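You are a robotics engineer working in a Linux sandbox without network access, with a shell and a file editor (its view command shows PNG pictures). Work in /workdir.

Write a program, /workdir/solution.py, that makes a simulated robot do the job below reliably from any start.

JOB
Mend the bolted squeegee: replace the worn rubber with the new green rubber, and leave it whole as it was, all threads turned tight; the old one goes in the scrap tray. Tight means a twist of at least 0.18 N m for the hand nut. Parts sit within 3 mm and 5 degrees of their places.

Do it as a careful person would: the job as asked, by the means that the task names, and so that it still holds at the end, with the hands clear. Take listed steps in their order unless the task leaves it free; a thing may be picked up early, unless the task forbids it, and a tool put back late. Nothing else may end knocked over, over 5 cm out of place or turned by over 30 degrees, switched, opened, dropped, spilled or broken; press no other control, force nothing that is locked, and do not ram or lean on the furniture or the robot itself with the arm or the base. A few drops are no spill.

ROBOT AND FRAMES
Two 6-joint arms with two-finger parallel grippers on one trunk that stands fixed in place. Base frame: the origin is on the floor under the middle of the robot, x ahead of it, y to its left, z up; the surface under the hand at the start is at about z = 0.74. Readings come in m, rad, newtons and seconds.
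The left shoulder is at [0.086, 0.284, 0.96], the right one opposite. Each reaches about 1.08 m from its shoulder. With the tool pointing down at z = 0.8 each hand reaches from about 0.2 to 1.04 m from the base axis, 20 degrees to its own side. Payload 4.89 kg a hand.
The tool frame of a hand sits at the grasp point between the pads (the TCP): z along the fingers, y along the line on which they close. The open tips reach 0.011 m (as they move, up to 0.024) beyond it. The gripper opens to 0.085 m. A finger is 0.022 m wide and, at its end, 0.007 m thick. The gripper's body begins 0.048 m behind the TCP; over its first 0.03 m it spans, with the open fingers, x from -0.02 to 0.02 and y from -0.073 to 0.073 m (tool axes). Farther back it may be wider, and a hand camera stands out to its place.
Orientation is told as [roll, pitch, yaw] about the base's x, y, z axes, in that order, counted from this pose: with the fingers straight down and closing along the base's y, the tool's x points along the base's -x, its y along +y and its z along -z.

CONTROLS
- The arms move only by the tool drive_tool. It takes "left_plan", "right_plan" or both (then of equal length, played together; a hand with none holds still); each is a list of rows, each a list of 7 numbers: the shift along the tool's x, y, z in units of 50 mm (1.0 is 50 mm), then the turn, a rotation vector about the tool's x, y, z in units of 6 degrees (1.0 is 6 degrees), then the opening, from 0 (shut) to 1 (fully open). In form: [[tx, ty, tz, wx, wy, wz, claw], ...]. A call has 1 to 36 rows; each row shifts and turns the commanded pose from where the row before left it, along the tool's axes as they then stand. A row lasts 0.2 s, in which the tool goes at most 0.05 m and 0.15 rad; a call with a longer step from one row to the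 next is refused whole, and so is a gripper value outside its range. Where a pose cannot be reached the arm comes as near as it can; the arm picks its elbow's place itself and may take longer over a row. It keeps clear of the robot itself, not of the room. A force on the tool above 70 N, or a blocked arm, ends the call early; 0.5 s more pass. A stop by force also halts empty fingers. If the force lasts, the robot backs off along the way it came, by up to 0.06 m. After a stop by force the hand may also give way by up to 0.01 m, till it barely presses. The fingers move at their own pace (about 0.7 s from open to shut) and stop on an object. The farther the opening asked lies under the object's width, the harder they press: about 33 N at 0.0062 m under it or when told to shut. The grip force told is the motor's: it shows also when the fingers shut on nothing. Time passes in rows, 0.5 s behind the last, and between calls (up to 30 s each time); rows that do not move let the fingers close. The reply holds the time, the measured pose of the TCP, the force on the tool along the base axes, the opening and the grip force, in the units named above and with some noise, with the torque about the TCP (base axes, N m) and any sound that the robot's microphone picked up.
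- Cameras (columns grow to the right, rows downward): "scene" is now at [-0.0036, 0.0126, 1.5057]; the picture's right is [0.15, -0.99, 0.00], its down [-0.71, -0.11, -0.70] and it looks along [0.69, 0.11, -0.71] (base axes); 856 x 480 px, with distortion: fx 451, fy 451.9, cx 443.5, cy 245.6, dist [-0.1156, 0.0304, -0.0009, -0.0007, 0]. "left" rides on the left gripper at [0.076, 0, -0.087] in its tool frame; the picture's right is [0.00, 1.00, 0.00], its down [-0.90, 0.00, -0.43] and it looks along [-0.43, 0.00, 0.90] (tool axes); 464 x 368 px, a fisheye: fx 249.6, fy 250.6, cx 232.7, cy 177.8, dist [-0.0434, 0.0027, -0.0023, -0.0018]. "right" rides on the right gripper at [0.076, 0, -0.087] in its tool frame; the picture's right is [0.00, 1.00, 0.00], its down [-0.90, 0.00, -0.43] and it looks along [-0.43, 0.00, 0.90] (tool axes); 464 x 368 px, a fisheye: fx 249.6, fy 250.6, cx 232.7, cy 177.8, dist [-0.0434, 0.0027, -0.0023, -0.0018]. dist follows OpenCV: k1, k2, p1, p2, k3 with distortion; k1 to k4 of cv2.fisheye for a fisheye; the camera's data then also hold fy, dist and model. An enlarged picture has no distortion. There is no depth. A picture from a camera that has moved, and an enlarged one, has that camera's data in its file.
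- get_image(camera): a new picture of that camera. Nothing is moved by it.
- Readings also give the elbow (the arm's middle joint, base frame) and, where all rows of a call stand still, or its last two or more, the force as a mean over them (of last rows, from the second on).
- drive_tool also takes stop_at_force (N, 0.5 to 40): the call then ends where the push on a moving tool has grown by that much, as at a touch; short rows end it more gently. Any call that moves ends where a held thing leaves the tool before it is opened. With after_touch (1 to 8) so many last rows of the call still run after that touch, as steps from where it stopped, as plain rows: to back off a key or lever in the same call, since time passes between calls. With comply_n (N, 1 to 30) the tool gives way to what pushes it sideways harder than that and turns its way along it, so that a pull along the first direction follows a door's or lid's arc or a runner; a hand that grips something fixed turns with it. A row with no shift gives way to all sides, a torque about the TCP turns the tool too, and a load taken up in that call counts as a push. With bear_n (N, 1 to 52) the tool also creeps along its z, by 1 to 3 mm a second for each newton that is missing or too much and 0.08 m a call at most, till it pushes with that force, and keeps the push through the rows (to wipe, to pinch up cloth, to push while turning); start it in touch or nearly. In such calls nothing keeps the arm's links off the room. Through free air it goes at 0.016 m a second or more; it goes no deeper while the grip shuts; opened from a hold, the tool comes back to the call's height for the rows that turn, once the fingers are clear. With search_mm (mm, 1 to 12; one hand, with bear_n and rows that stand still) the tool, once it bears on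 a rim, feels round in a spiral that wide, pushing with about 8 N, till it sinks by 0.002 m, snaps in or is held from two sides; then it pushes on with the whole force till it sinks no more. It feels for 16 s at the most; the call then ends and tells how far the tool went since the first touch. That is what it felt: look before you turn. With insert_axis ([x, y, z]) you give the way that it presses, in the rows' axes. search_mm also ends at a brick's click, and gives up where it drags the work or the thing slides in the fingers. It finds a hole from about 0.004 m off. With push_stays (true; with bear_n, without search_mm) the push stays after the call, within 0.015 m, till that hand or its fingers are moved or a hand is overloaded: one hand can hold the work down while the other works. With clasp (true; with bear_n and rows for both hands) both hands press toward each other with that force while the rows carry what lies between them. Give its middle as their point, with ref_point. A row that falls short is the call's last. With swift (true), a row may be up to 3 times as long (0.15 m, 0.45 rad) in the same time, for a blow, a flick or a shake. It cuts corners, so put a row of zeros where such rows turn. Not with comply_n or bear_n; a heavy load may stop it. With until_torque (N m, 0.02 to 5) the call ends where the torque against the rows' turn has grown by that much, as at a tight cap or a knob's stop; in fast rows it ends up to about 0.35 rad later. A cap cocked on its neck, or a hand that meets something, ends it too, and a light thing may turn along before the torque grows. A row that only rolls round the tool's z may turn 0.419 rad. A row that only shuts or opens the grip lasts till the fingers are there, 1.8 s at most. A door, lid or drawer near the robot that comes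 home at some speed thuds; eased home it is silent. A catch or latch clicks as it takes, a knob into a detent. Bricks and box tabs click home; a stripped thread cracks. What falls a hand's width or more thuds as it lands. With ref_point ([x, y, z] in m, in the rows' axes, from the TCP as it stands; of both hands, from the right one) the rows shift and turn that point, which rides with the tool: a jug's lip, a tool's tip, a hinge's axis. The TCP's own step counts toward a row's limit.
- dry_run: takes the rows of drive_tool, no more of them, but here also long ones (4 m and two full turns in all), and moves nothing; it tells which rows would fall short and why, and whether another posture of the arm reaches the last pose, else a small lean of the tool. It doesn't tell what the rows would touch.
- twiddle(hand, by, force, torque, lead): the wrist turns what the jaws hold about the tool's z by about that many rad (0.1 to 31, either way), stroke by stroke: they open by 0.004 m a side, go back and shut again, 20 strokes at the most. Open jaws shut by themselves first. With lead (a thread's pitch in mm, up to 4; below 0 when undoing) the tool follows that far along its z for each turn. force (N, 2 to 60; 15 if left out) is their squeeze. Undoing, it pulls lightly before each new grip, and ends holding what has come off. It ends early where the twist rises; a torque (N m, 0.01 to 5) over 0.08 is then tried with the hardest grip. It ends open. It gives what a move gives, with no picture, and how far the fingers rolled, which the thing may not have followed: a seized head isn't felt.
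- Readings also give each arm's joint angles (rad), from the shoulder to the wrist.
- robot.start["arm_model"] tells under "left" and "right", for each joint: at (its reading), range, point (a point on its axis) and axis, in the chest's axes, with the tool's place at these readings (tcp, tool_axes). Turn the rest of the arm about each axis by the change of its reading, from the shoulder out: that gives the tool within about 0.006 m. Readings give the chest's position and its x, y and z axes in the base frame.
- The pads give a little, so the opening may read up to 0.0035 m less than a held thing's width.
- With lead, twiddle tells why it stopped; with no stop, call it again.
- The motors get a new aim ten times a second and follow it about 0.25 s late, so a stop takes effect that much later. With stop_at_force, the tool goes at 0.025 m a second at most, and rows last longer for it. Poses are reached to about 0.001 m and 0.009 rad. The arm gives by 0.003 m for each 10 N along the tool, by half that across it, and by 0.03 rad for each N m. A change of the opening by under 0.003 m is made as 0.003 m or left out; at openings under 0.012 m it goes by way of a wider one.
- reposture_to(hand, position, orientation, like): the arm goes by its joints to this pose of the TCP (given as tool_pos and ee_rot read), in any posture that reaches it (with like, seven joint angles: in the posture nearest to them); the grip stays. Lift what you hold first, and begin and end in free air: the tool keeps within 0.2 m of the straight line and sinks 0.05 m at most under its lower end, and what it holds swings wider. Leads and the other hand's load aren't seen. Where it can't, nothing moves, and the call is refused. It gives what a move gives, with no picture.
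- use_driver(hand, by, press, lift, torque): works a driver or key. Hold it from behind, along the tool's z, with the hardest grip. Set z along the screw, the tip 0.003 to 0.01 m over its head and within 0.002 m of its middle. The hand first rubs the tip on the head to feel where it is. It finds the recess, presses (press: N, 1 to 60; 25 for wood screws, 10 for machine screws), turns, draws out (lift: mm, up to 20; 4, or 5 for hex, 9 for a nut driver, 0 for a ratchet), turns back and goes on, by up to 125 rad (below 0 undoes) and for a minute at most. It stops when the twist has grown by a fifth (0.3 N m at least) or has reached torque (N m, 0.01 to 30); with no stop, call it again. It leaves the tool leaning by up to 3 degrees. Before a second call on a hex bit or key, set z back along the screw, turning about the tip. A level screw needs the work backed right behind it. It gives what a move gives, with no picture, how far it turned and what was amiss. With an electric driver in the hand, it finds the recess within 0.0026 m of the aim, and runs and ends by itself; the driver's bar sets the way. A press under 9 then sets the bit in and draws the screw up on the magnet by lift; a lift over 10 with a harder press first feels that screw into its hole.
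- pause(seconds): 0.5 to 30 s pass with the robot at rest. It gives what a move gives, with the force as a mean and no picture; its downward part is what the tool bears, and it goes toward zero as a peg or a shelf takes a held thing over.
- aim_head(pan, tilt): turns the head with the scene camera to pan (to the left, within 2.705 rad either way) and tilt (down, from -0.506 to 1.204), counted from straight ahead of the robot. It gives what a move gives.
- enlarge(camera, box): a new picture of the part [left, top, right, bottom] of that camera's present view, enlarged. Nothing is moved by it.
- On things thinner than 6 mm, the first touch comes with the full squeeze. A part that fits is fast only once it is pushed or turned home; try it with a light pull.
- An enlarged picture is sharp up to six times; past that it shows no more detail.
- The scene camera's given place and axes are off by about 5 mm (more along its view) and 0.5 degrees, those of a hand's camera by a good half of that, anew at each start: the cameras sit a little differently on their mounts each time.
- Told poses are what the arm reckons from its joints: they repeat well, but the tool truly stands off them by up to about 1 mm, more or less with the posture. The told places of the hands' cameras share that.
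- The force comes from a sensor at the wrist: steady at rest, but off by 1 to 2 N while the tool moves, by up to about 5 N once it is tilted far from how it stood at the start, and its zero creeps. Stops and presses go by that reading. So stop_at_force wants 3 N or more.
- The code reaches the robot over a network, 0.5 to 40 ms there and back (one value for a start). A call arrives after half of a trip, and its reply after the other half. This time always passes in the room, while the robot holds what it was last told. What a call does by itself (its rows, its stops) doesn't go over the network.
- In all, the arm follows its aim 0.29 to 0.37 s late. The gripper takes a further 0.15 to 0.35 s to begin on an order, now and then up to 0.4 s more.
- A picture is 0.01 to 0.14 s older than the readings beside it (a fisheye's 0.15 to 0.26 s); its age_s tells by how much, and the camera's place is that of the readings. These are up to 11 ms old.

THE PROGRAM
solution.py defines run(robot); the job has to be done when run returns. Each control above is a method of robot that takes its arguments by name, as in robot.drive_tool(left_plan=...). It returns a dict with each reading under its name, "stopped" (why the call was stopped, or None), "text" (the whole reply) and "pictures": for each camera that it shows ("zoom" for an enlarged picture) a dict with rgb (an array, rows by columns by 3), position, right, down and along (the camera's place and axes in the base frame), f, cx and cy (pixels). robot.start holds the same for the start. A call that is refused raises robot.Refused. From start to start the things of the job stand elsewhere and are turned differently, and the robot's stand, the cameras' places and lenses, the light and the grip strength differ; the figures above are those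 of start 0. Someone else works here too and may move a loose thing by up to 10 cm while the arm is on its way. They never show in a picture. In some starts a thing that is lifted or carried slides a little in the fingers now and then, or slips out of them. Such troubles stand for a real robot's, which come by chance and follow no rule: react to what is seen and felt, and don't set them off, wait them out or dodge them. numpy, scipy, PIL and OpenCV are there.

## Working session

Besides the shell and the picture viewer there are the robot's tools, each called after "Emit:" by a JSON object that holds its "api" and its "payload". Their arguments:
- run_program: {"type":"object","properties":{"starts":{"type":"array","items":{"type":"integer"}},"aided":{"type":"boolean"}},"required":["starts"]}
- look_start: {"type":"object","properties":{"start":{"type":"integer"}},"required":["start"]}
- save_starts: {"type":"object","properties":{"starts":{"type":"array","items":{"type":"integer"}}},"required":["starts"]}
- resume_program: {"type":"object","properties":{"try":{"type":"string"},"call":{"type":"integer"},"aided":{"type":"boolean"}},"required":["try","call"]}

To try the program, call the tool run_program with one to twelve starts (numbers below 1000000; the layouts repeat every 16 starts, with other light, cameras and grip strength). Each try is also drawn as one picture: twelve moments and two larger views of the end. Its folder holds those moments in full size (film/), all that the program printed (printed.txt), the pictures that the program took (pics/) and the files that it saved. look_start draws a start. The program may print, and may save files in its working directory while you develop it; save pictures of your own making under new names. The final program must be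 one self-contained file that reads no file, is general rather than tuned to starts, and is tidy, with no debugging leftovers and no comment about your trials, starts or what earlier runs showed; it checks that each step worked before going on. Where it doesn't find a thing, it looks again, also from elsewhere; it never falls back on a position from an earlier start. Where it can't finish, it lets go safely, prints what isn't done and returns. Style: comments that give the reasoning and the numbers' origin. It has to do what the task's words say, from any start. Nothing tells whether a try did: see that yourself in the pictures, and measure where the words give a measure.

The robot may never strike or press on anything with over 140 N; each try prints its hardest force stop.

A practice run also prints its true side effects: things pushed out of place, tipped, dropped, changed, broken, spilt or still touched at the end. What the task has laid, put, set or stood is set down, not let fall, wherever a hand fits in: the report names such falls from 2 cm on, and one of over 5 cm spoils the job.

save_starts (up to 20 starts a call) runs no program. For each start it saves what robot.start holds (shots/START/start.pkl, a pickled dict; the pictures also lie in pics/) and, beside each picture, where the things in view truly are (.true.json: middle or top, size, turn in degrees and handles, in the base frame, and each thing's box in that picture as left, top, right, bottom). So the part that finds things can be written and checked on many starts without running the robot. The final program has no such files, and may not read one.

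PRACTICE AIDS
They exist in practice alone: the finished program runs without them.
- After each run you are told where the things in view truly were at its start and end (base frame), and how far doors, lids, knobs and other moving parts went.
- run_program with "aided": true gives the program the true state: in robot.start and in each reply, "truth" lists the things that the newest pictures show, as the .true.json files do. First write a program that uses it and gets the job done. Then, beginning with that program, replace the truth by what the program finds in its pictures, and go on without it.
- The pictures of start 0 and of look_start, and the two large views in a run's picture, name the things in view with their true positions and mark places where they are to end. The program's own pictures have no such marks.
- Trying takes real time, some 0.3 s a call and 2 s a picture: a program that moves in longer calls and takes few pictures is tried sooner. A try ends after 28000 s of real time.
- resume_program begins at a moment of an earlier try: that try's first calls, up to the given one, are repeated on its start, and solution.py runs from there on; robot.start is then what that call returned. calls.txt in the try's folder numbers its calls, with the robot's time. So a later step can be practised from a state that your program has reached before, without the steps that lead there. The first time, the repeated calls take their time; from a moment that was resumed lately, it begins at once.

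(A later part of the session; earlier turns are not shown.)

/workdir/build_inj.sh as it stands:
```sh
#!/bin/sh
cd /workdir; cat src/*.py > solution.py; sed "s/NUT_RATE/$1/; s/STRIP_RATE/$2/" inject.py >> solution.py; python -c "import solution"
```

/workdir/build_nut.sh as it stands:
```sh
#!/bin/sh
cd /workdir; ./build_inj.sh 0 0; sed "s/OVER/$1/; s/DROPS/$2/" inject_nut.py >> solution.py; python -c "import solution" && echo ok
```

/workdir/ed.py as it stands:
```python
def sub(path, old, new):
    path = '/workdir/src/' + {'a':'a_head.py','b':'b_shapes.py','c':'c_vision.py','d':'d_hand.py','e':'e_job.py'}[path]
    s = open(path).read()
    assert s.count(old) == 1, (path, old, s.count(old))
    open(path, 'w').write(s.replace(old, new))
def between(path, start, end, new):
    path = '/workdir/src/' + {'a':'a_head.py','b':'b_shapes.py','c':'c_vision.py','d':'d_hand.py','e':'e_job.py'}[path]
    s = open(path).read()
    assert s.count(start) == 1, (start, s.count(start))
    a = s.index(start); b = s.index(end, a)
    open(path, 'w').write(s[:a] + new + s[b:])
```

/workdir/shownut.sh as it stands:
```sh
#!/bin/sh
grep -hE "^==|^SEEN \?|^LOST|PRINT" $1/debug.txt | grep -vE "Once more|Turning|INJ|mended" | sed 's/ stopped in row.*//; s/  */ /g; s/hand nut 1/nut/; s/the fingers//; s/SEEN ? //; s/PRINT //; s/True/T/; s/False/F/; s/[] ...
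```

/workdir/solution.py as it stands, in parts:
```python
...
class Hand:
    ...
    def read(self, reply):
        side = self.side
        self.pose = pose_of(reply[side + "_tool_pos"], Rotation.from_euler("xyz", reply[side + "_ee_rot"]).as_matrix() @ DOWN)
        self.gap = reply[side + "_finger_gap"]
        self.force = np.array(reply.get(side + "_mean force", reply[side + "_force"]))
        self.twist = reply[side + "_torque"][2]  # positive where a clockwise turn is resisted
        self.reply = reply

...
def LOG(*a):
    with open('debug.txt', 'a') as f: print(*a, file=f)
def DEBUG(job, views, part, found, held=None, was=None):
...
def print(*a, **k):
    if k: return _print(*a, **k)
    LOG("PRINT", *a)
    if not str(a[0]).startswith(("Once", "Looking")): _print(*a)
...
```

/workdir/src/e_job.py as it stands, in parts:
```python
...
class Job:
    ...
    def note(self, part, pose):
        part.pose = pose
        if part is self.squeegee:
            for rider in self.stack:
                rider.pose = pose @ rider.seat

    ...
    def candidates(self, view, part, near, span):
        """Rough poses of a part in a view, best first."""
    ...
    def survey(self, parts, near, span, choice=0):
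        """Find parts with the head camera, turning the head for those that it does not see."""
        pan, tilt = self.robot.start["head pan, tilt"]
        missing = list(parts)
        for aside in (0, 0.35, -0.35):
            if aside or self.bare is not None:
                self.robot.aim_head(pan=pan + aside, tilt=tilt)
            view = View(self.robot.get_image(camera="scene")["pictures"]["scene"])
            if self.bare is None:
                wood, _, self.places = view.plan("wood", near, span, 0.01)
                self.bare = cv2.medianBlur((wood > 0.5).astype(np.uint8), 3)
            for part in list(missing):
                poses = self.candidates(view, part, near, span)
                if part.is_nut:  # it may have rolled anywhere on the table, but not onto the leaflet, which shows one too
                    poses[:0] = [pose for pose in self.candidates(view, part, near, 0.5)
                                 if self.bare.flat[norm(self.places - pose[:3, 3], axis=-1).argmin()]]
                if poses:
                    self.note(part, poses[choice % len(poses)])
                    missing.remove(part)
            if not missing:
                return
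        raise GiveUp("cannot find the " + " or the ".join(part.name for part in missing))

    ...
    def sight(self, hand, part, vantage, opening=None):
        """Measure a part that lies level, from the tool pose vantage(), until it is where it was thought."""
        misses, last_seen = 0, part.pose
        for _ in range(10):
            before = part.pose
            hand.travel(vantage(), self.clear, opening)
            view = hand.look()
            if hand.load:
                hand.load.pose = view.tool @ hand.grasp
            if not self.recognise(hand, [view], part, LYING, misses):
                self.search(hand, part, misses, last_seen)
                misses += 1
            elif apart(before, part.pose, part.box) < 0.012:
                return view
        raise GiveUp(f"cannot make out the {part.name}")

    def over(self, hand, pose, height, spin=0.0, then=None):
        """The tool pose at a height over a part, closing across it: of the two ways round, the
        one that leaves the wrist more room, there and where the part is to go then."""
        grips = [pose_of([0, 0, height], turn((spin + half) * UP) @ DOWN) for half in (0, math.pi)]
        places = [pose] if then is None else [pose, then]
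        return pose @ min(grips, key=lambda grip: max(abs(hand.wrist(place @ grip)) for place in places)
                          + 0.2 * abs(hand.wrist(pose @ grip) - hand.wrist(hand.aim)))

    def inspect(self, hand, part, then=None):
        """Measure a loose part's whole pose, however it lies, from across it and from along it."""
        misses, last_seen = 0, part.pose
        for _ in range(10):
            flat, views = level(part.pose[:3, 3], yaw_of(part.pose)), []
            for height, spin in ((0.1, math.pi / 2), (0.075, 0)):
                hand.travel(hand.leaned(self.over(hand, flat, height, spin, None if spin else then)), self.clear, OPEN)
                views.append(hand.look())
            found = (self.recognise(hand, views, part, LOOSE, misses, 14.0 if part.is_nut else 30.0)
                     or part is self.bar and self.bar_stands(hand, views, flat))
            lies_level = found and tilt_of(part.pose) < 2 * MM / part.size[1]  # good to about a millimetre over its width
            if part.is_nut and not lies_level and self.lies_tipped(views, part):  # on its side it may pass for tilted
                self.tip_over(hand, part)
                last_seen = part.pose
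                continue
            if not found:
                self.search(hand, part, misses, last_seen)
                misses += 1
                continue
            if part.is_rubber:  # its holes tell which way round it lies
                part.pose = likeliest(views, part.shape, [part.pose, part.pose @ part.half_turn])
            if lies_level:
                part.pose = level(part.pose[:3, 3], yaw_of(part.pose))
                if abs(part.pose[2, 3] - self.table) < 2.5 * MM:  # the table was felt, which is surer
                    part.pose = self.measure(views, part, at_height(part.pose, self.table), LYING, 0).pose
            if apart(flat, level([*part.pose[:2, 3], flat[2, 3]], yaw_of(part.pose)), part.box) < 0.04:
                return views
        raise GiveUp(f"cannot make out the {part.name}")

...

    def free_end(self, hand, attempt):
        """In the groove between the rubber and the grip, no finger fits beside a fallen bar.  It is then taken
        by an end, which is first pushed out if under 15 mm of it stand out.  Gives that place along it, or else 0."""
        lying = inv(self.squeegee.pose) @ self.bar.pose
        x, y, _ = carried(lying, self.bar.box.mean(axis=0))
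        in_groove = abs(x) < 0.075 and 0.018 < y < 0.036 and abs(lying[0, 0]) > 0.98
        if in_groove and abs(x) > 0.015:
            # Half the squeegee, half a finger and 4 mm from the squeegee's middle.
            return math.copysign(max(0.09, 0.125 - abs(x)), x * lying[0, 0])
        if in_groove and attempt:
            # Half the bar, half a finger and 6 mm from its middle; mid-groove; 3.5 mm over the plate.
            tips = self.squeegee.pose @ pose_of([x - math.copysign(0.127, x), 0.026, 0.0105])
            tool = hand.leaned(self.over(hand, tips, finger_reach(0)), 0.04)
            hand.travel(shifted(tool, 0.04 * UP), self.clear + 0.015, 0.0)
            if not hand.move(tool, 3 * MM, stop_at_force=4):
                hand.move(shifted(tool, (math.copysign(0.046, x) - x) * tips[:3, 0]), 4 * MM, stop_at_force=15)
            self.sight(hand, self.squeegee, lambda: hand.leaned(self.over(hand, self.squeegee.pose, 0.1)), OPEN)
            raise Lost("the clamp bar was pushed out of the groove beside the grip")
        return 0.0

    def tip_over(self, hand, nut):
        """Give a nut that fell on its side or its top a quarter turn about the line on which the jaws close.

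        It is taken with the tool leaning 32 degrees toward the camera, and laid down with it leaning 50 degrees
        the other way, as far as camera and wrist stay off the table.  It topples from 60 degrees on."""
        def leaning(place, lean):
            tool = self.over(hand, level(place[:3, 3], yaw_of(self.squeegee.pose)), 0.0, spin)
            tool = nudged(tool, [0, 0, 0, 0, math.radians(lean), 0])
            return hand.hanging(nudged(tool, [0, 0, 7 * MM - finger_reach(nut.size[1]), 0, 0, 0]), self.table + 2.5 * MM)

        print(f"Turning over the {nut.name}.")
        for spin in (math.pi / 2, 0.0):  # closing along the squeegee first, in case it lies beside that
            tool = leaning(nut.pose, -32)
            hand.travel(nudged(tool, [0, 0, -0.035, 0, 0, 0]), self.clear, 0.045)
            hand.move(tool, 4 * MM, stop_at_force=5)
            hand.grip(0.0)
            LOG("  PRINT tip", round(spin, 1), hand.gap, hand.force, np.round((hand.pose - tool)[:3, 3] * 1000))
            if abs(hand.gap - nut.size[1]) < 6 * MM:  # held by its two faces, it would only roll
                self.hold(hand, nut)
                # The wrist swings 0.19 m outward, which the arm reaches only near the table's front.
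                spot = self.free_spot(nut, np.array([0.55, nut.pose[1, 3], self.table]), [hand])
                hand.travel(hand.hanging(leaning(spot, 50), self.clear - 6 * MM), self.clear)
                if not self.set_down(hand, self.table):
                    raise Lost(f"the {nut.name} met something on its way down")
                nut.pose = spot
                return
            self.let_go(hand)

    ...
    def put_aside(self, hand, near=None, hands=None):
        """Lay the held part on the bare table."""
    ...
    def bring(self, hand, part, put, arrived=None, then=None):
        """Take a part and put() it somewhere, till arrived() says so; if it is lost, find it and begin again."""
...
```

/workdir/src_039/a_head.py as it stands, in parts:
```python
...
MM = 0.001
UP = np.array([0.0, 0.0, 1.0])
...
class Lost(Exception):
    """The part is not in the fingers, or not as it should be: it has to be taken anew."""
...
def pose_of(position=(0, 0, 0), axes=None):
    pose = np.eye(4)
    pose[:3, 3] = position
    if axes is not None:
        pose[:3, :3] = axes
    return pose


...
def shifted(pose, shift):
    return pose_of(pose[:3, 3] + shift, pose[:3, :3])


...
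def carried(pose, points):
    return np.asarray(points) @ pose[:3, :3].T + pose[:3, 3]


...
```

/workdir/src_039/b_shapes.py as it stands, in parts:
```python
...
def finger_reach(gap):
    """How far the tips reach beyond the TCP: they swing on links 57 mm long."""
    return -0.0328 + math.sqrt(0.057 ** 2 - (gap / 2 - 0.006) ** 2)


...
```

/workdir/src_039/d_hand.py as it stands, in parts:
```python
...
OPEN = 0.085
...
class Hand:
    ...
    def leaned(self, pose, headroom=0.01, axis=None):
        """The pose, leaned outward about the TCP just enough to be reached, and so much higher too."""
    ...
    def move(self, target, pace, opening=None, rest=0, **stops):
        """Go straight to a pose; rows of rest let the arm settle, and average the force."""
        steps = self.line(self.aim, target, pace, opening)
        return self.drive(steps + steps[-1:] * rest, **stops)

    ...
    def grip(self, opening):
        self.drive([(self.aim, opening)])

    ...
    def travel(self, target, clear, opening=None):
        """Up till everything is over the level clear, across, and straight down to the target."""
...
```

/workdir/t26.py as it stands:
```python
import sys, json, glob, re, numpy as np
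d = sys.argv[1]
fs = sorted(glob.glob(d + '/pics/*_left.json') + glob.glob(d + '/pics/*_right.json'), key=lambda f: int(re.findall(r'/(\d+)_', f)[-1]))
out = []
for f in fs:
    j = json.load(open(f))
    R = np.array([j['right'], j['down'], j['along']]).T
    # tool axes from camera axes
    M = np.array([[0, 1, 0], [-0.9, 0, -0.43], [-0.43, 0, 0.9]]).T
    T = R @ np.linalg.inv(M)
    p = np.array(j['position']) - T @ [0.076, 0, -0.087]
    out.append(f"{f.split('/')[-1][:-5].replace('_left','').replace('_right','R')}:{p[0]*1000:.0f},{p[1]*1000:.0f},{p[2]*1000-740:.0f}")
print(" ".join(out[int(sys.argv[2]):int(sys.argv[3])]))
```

```bash
cd /workdir; python - <<'E'
from ed import *
between('e', '    def free_end(self, hand, attempt):', '    def tip_over(self, hand, nut):', '''    def sweep_groove(self, hand, start, end):
        """Push shut fingers from one place to another along the groove between the rubber and the
        grip: in its middle, 3.5 mm over the plate.  Then measure the squeegee, which may have slid."""
        tips = self.squeegee.pose @ pose_of([start, 0.026, 0.0105])
        tool = self.over(hand, tips, finger_reach(0))
        first, last = hand.leaned(tool, 0.04), hand.leaned(shifted(tool, (end - start) * tips[:3, 0]))
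        hand.travel(shifted(first, 0.04 * UP), self.clear + 0.015, 0.0)
        if not hand.move(first, 3 * MM, stop_at_force=4):
            hand.move(last, 4 * MM, stop_at_force=15)
        self.sight(hand, self.squeegee, lambda: hand.leaned(self.over(hand, self.squeegee.pose, 0.1)), OPEN)

    def free_end(self, hand, attempt):
        """In the groove, no finger fits beside a fallen bar.  It is then taken by an end, which is
        first pushed out if under 15 mm of it stand out.  Gives that place along it, or else 0."""
        lying = inv(self.squeegee.pose) @ self.bar.pose
        x, y, _ = carried(lying, self.bar.box.mean(axis=0))
        in_groove = abs(x) < 0.075 and 0.018 < y < 0.036 and abs(lying[0, 0]) > 0.98
        if in_groove and abs(x) > 0.015:
            # Half the squeegee, half a finger and 4 mm from the squeegee's middle.
            return math.copysign(max(0.09, 0.125 - abs(x)), x * lying[0, 0])
        if in_groove and attempt:
            # From half the bar, half a finger and 6 mm behind its middle, till 46 mm of it stand out.
            self.sweep_groove(hand, x - math.copysign(0.127, x), -math.copysign(0.081, x))
            raise Lost("the clamp bar was pushed out of the groove beside the grip")
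        return 0.0

    def flush_out(self, hand, nut, found):
        """A nut that falls on the squeegee often rolls into the groove, where it is hard to see and to grip.  If it
        is seen there, or is missed close by, push it out onto the table.  Tells whether that was done."""
        x, y, _ = carried(inv(self.squeegee.pose), nut.pose[:3, 3])
        if abs(x) > 0.115 or not (0.012 if found else -0.02) < y < 0.045:
            return False
        way = -1 if self.nuts[2] in self.stack else 1  # away from the nuts that are on their studs
        self.sweep_groove(hand, -0.125 * way, 0.13 * way)
        nut.pose = self.squeegee.pose @ pose_of([0.155 * way, 0.026, 0])  # half a finger and half a nut farther
        return True

''')
sub('e', '''        misses, last_seen = 0, part.pose
        for _ in range(10):
            flat, views''', '''        misses, last_seen, flushed = 0, part.pose, False
        for _ in range(10):
            flat, views''')
sub('e', '''            lies_level = found and tilt_of''', '''            if part.is_nut and not flushed and self.flush_out(hand, part, found):
                flushed = True
                continue
            lies_level = found and tilt_of''')
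E
./build_nut.sh 1 6
```

```text
ok
```

Emit:
{"api": "run_program", "payload": {"starts": [0,1,12,6], "aided": true}}

```text
start 0: the program ran to its end; ended at 542 s after 285 calls; force stops 0; side effects: none; picture: runs/042_start0/film.png
truly, at the start (base frame, m): squeegee handle middle [0.73, 0.096, 0.758], turned -135.0 degrees; green rubber middle [0.863, 0.429, 0.765], turned -108.0 degrees; clamp bar middle [0.71, 0.116, 0.76], turned -135.0 degrees; hand nut middle [0.762, 0.169, 0.773], turned -135.0 degrees; hand nut middle [0.71, 0.116, 0.773], turned -135.0 degrees; hand nut middle [0.657, 0.063, 0.773], turned -135.0 degrees; worn rubber middle [0.702, 0.124, 0.751], turned -135.0 degrees; scrap tray top [0.841, -0.184, 0.744], turned -84.0 degrees; scrap tray middle [0.841, -0.184, 0.755], turned -84.0 degrees; folded teal t-shirt middle [0.655, -0.579, 0.792], turned -90.0 degrees; folded teal t-shirt middle [0.662, -0.573, 0.771], turned -89.0 degrees; folded teal t-shirt middle [0.654, -0.581, 0.75], turned -91.0 degrees; spares board middle [0.863, 0.429, 0.75], turned -108.0 degrees
truly, at the end (base frame, m): squeegee handle middle [0.876, 0.252, 0.758], turned -129.0 degrees; green rubber middle [0.893, 0.504, 0.765], turned -96.0 degrees; clamp bar middle [0.854, 0.27, 0.76], turned -129.0 degrees; hand nut middle [0.91, 0.297, 0.76], turned 35.0 degrees; hand nut middle [0.854, 0.27, 0.773], turned -129.0 degrees; hand nut middle [0.807, 0.212, 0.773], turned -126.0 degrees; worn rubber middle [0.846, 0.277, 0.751], turned -129.0 degrees; scrap tray top [0.841, -0.184, 0.744], turned -84.0 degrees; folded teal t-shirt middle [0.655, -0.579, 0.792], turned -90.0 degrees; folded teal t-shirt middle [0.662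, -0.573, 0.771], turned -89.0 degrees; folded teal t-shirt middle [0.654, -0.581, 0.75], turned -91.0 degrees; spares board middle [0.893, 0.504, 0.75], turned -96.0 degrees
Turning over the first nut.
Turning over the first nut.
Turning over the first nut.
Stopped: cannot make out the first nut.
Not done: drop 2; drop 3; drop 4; drop 5.

start 1: the program ran to its end; ended at 353 s after 184 calls; force stops 0; side effects: sq nut on the floor; picture: runs/042_start1/film.png
truly, at the start (base frame, m): squeegee handle middle [0.904, 0.218, 0.758], turned -98.0 degrees; green rubber middle [0.911, 0.569, 0.765], turned -123.0 degrees; clamp bar middle [0.876, 0.222, 0.76], turned -98.0 degrees; hand nut middle [0.886, 0.297, 0.773], turned -98.0 degrees; hand nut middle [0.876, 0.222, 0.773], turned -98.0 degrees; hand nut middle [0.866, 0.148, 0.773], turned -98.0 degrees; worn rubber middle [0.865, 0.224, 0.751], turned -98.0 degrees; scrap tray top [0.97, -0.127, 0.744], turned -90.0 degrees; spares board middle [0.911, 0.569, 0.75], turned -123.0 degrees; scrap tray middle [0.97, -0.127, 0.755], turned -90.0 degrees
truly, at the end (base frame, m): squeegee handle middle [0.929, 0.43, 0.758], turned -92.0 degrees; green rubber middle [0.917, 0.679, 0.765], turned -123.0 degrees; clamp bar middle [0.9, 0.431, 0.76], turned -92.0 degrees; hand nut middle [0.266, -0.814, 0.008], turned 177.0 degrees; hand nut middle [0.9, 0.431, 0.773], turned -92.0 degrees; hand nut middle [0.897, 0.356, 0.773], turned -87.0 degrees; worn rubber middle [0.889, 0.432, 0.751], turned -92.0 degrees; scrap tray top [0.97, -0.127, 0.744], turned -90.0 degrees; spares board middle [0.916, 0.679, 0.75], turned -123.0 degrees; folded teal t-shirt middle [0.755, -0.529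, 0.792], turned -90.0 degrees; folded teal t-shirt middle [0.762, -0.523, 0.771], turned -89.0 degrees; folded teal t-shirt middle [0.754, -0.531, 0.75], turned -91.0 degrees
Stopped: the left arm was stopped on its way: stopped in row 10 (left hand): the arm was blocked (forearm on something outside); the commanded pose is now the measured one.
Not done: drop 1; drop 2; drop 3; drop 4; drop 5.
The left hand stays where it is: the left arm was stopped on its way: stopped in row 6 (left hand): the arm was blocked; the commanded pose is now the measured one.

start 12: the program ran to its end; ended at 563 s after 315 calls; force stops 0; side effects: none; picture: runs/042_start12/film.png
truly, at the start (base frame, m): squeegee handle middle [0.842, 0.129, 0.758], turned -38.0 degrees; green rubber middle [0.891, 0.414, 0.765], turned -103.0 degrees; clamp bar middle [0.825, 0.106, 0.76], turned -38.0 degrees; hand nut middle [0.765, 0.152, 0.773], turned -38.0 degrees; hand nut middle [0.825, 0.106, 0.773], turned -38.0 degrees; hand nut middle [0.884, 0.06, 0.773], turned -38.0 degrees; worn rubber middle [0.818, 0.097, 0.751], turned -38.0 degrees; scrap tray top [0.9, -0.208, 0.744], turned -96.0 degrees; scrap tray middle [0.9, -0.208, 0.755], turned -96.0 degrees; spares board middle [0.891, 0.414, 0.75], turned -103.0 degrees
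truly, at the end (base frame, m): squeegee handle middle [0.667, 0.277, 0.758], turned -41.0 degrees; green rubber middle [0.891, 0.414, 0.765], turned -103.0 degrees; clamp bar middle [0.649, 0.255, 0.76], turned -41.0 degrees; hand nut middle [0.642, 0.296, 0.76], turned 151.0 degrees; hand nut middle [0.648, 0.255, 0.773], turned -34.0 degrees; hand nut middle [0.705, 0.206, 0.773], turned -39.0 degrees; worn rubber middle [0.641, 0.247, 0.751], turned -41.0 degrees; scrap tray top [0.9, -0.208, 0.744], turned -96.0 degrees; folded teal t-shirt middle [0.655, -0.629, 0.792], turned -90.0 degrees; folded teal t-shirt middle [0.662, -0.623, 0.771], turned -89.0 degrees; folded teal t-shirt middle [0.654, -0.631, 0.75], turned -91.0 degrees
Turning over the first nut.
Turning over the first nut.
Turning over the first nut.
Turning over the first nut.
Turning over the first nut.
Turning over the first nut.
Turning over the first nut.
Turning over the first nut.
Stopped: cannot make out the first nut.
Not done: drop 2; drop 3; drop 4; drop 5.

start 6: the program ran to its end; ended at 604 s after 324 calls; force stops 0; side effects: sq nut on the floor; picture: runs/042_start6/film.png
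truly, at the start (base frame, m): squeegee handle middle [0.762, 0.251, 0.758], turned -109.0 degrees; green rubber middle [0.871, 0.565, 0.765], turned -78.0 degrees; clamp bar middle [0.735, 0.26, 0.76], turned -109.0 degrees; hand nut middle [0.759, 0.331, 0.773], turned -109.0 degrees; hand nut middle [0.735, 0.26, 0.773], turned -109.0 degrees; hand nut middle [0.711, 0.189, 0.773], turned -109.0 degrees; worn rubber middle [0.724, 0.263, 0.751], turned -109.0 degrees; scrap tray top [0.88, -0.066, 0.744], turned -71.0 degrees; spares board middle [0.871, 0.565, 0.75], turned -78.0 degrees
truly, at the end (base frame, m): squeegee handle middle [0.897, 0.655, 0.758], turned -111.0 degrees; green rubber middle [0.951, 0.832, 0.765], turned -36.0 degrees; clamp bar middle [0.87, 0.665, 0.76], turned -111.0 degrees; hand nut middle [0.537, -0.696, 0.013], turned 92.0 degrees; hand nut middle [0.87, 0.665, 0.773], turned -111.0 degrees; hand nut middle [0.844, 0.595, 0.773], turned -109.0 degrees; worn rubber middle [0.86, 0.669, 0.751], turned -111.0 degrees; scrap tray top [0.88, -0.066, 0.744], turned -71.0 degrees; folded teal t-shirt middle [0.705, -0.479, 0.792], turned -90.0 degrees; folded teal t-shirt middle [0.712, -0.473, 0.771], turned -89.0 degrees; folded teal t-shirt middle [0.704, -0.481, 0.75], turned -91.0 degrees
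Turning over the first nut.
Turning over the first nut.
Turning over the first nut.
Stopped: the left arm was stopped on its way: stopped in row 5 (left hand): the arm was blocked (hand on something outside); the commanded pose is now the measured one.
Not done: drop 4; drop 5.
```

```bash
cd /workdir; for n in 0 1 12 6; do echo "--- $n"; ./shownut.sh runs/042_start$n | cut -c1-420; done; python t26.py runs/042_start1 18 40; python t26.py runs/042_start6 48 80
```

```text
--- 0
|0:|T 
1:|T | tip 1.6 0.028|F | tip 1.6 0.0264|T | tip 1.6 0.0259|T 
2:|T |Looking for the squeegee.|F |Looking for the first nut.|F |Looking for the first nut.|F |Looking for the first nut.|T |F |Looking for the first nut.|T |F |Looking for the first nut.|T |F |Looking for the first nut.|Stopped: cannot make out the first nut.|Not done: drop 2; drop 3; drop 4; drop 5.|

--- 1
|0:|T 
1:|F |Looking for the squeegee.|F |Looking for the first nut.|F |Looking for the first nut.|F |Looking for the first nut.|F |Looking for the first nut.|F |Looking for the first nut.|T |Stop! 343.4|Stopped: the left arm was stopped on its way:|Not done: drop 1; drop 2; drop 3; drop 4; drop 5.|Stop! 347.7|The left hand stays where it is: the left arm was stopped on its way:|

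--- 12
|0:|T 
1:|T |T 
2:|F |Looking for the squeegee.|T |T | tip 1.6 0.0| tip 0.0 0.0|T | tip 1.6 0.0| tip 0.0 0.0|T | tip 1.6 0.0| tip 0.0 0.0|F | tip 1.6 0.0| tip 0.0 0.0|F | tip 1.6 0.0| tip 0.0 0.0|F | tip 1.6 0.0| tip 0.0 0.0|F | tip 1.6 0.0| tip 0.0 0.0|F | tip 1.6 0.0| tip 0.0 0.0122|Stopped: cannot make out the first nut.|Not done: drop 2; drop 3; drop 4; drop 5.|

--- 6
|0:|T 
1:|F |Looking for the squeegee.|F |Looking for the first nut.|T |T 
2:|T | tip 1.6 0.0265|F | tip 1.6 0.0265|F | tip 1.6 0.026|T 
3:|T |T 
4:|F |Looking for the squeegee.|Looking for the squeegee.|F |Looking for the first nut.|F |Looking for the first nut.|F |Looking for the first nut.|F |Looking for the first nut.|Stop! 589.8|Stopped: the left arm was stopped on its way:|Not done: drop 4; drop 5.|Stop! 592.9|

081:888,296,59 100:700,299,100 103:701,299,75 108:700,299,27 119:887,306,115 122:887,307,90 133:879,223,99 138:878,223,179 141:894,409,98 145:901,431,98 148:933,585,99 151:933,585,74 156:887,307,178 159:926,405,98 162:926,405,74 167:887,308,179 170:930,481,100 174:929,482,75 182:869,800,100 185:869,800,75 195:865,795,100 198:865,794,75
273:735,566,76 277:735,567,28 287:821,527,115 290:821,527,90 300:802,460,100 304:802,460,180 307:802,460,100 311:802,460,179 315:863,645,101 318:872,663,100 322:950,800,99 326:951,800,75 330:822,528,179 333:891,641,100 337:891,641,75 341:822,528,179 344:885,628,100 347:885,628,75 355:576,906,100 359:576,898,81
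```

View /workdir/runs/042_start1/film.png

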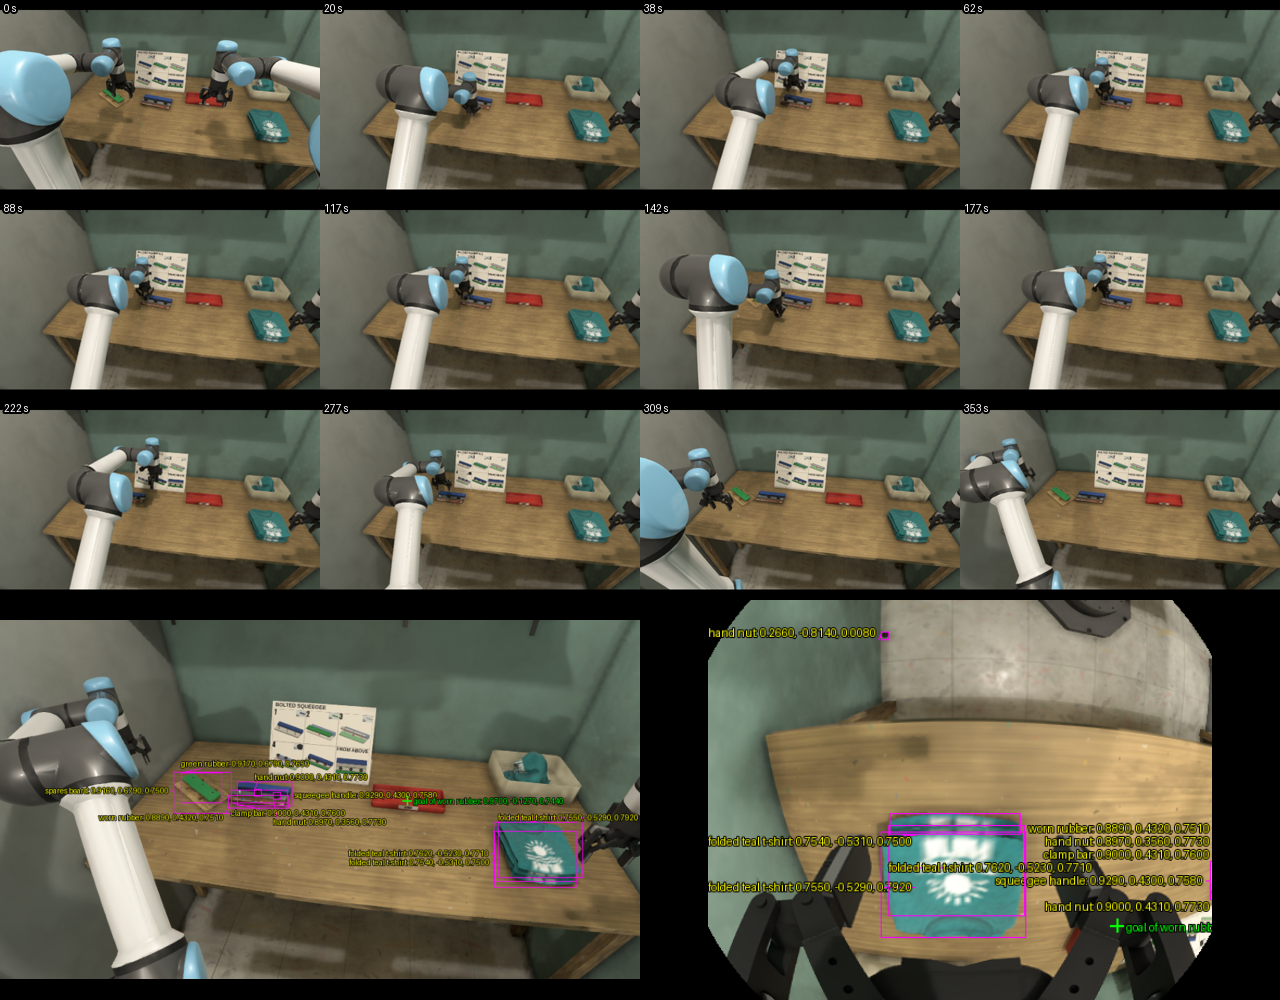

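```bash
cd /workdir; python - <<'E'
from ed import *
old = open('src_039/e_job.py').read()
a = old.index('    def free_end(self, hand, attempt):'); b = old.index('    def tip_over(self, hand, nut):')
between('e', '    def sweep_groove(self, hand, start, end):', '    def tip_over(self, hand, nut):', old[a:b])
sub('e', '''        misses, last_seen, flushed = 0, part.pose, False
''', '''        misses, last_seen = 0, part.pose
''')
sub('e', '''            if part.is_nut and not flushed and self.flush_out(hand, part, found):
                flushed = True
                continue
''', '')
between('e', '''                poses = self.candidates(view, part, near, span)
                if part.is_nut:''', '''                if poses:
                    self.note(part, poses[choice''', '''                poses = self.candidates(view, part, near, 0.5 if part.is_nut else span)
                if part.is_nut:  # it may roll far; only the open table counts, since the leaflet pictures one too
                    table = self.places[cv2.erode(self.bare, np.ones((5, 5)), borderValue=0) > 0]
                    poses = [pose for pose in poses if norm(table - pose[:3, 3], axis=1).min() < 0.01]
''')
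E
python build_final.py; diff solution_040.py solution.py
cat > inject_far.py <<'E'

# ---- practice only: the nut is laid far from where the program thinks ----
def _far(self, place):
    hand, nut = self.left, self.nuts[0]
    was = nut.pose
    self.bring(hand, nut, lambda: self.put_aside(hand, np.array(place)))
    nut.pose = was
    self.inspect(hand, nut)
    print("found at", nut.pose[:3, 3])
_steps = Job.steps
Job.steps = lambda self: _steps(self)[:2] + [("far", lambda p=p: _far(self, p)) for p in ([0.56, 0.58, 0], [0.58, 0.15, 0])]
E
./build.sh; cat inject_far.py >> solution.py
```

```text
1453 lines; longest 146
225,226c225,231
<         self.maps = {"blue": blue, "green": green, "red": red, "cool": cool, "grey": cool * (1 - blue), "wood": wood,
<                      "dark": cool * (1 - blue) * ramp(-light, 0.05, 0.4), "brown": brown}
---
>         grey = cool * (1 - blue)
>         if picture.get("model") == "fisheye":  # the hand's own shadow is as dark as a nut, but not grey
>             dark = grey * ramp(-light, 0.05, 0.4)
>         else:  # to the head a nut is a speck of no clear colour, at under half the wood's brightness
>             dark = ramp(-light, 0.5, 0.9) * (1 - np.maximum.reduce([red, green, blue]))
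>         self.maps = {"blue": blue, "green": green, "red": red, "cool": cool, "grey": grey,
>                      "wood": wood, "dark": dark, "brown": brown}
716c721,724
<                 poses = self.candidates(view, part, near, span)
---
>                 poses = self.candidates(view, part, near, 0.5 if part.is_nut else span)
>                 if part.is_nut:  # it may roll far; only the open table counts, since the leaflet pictures one too
>                     table = self.places[cv2.erode(self.bare, np.ones((5, 5)), borderValue=0) > 0]
>                     poses = [pose for pose in poses if norm(table - pose[:3, 3], axis=1).min() < 0.01]
1440c1448
<         except (GiveUp, Lost, robot.Refused) as trouble:
---
>         except Exception as trouble:  # whatever it is, the hands must not stay on the work
1491 solution.py
```

Emit:
{"api": "run_program", "payload": {"starts": [0,12], "aided": true}}

```text
start 0: the program ran to its end; ended at 452 s after 242 calls; force stops 0; side effects: none; picture: runs/043_start0/film.png
truly, at the start (base frame, m): squeegee handle middle [0.73, 0.096, 0.758], turned -135.0 degrees; green rubber middle [0.863, 0.429, 0.765], turned -108.0 degrees; clamp bar middle [0.71, 0.116, 0.76], turned -135.0 degrees; hand nut middle [0.762, 0.169, 0.773], turned -135.0 degrees; hand nut middle [0.71, 0.116, 0.773], turned -135.0 degrees; hand nut middle [0.657, 0.063, 0.773], turned -135.0 degrees; worn rubber middle [0.702, 0.124, 0.751], turned -135.0 degrees; scrap tray top [0.841, -0.184, 0.744], turned -84.0 degrees; scrap tray middle [0.841, -0.184, 0.755], turned -84.0 degrees; folded teal t-shirt middle [0.655, -0.579, 0.792], turned -90.0 degrees; folded teal t-shirt middle [0.662, -0.573, 0.771], turned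 -89.0 degrees; folded teal t-shirt middle [0.654, -0.581, 0.75], turned -91.0 degrees; spares board middle [0.863, 0.429, 0.75], turned -108.0 degrees
truly, at the end (base frame, m): squeegee handle middle [0.73, 0.096, 0.758], turned -134.0 degrees; green rubber middle [0.863, 0.429, 0.765], turned -108.0 degrees; clamp bar middle [0.709, 0.116, 0.76], turned -134.0 degrees; hand nut middle [0.58, 0.15, 0.748], turned 1.0 degrees; hand nut middle [0.709, 0.116, 0.773], turned -134.0 degrees; hand nut middle [0.657, 0.063, 0.773], turned -134.0 degrees; worn rubber middle [0.701, 0.124, 0.751], turned -134.0 degrees; scrap tray top [0.841, -0.184, 0.744], turned -84.0 degrees; folded teal t-shirt middle [0.655, -0.579, 0.792], turned -90.0 degrees; folded teal t-shirt middle [0.662, -0.573, 0.771], turned -89.0 degrees; folded teal t-shirt middle [0.654, -0.581, 0.75], turned -91.0 degrees; spares board middle [0.863, 0.429, 0.75], turned -108.0 degrees; scrap tray middle [0.841, -0.184, 0.755], turned -84.0 degrees
Looking for the first nut.
Looking for the first nut.
Looking for the first nut.
found at [0.56 0.58 0.74]
Once more: the first nut slipped out of the fingers.
Turning over the first nut.
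Turning over the first nut.
Looking for the first nut.
Looking for the first nut.
Looking for the first nut.
found at [0.58 0.15 0.74]
The squeegee is mended.

start 12: the program ran to its end; ended at 431 s after 246 calls; force stops 0; side effects: none; picture: runs/043_start12/film.png
truly, at the start (base frame, m): squeegee handle middle [0.842, 0.129, 0.758], turned -38.0 degrees; green rubber middle [0.891, 0.414, 0.765], turned -103.0 degrees; clamp bar middle [0.825, 0.106, 0.76], turned -38.0 degrees; hand nut middle [0.765, 0.152, 0.773], turned -38.0 degrees; hand nut middle [0.825, 0.106, 0.773], turned -38.0 degrees; hand nut middle [0.884, 0.06, 0.773], turned -38.0 degrees; worn rubber middle [0.818, 0.097, 0.751], turned -38.0 degrees; scrap tray top [0.9, -0.208, 0.744], turned -96.0 degrees; scrap tray middle [0.9, -0.208, 0.755], turned -96.0 degrees; spares board middle [0.891, 0.414, 0.75], turned -103.0 degrees
truly, at the end (base frame, m): squeegee handle middle [0.842, 0.129, 0.758], turned -38.0 degrees; green rubber middle [0.891, 0.414, 0.765], turned -103.0 degrees; clamp bar middle [0.824, 0.106, 0.76], turned -38.0 degrees; hand nut middle [0.577, 0.15, 0.748], turned 134.0 degrees; hand nut middle [0.824, 0.106, 0.773], turned -38.0 degrees; hand nut middle [0.884, 0.06, 0.773], turned -38.0 degrees; worn rubber middle [0.818, 0.098, 0.751], turned -38.0 degrees; scrap tray top [0.9, -0.208, 0.744], turned -96.0 degrees; folded teal t-shirt middle [0.655, -0.629, 0.792], turned -90.0 degrees; folded teal t-shirt middle [0.662, -0.623, 0.771], turned -89.0 degrees; folded teal t-shirt middle [0.654, -0.631, 0.75], turned -91.0 degrees; spares board middle [0.891, 0.414, 0.75], turned -103.0 degrees
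Once more: the first nut slipped out of the fingers.
Once more: the first nut slipped out of the fingers.
Looking for the first nut.
Looking for the first nut.
Looking for the first nut.
found at [0.56 0.58 0.74]
Looking for the first nut.
Looking for the first nut.
Looking for the first nut.
found at [0.58 0.15 0.74]
The squeegee is mended.
```

```bash
cd /workdir; python build_final.py; cp solution.py solution_044.py; cp -r src src_044; grep -c "LOG\|DEBUG\|truth" solution.py
```

```text
1453 lines; longest 146
0
```

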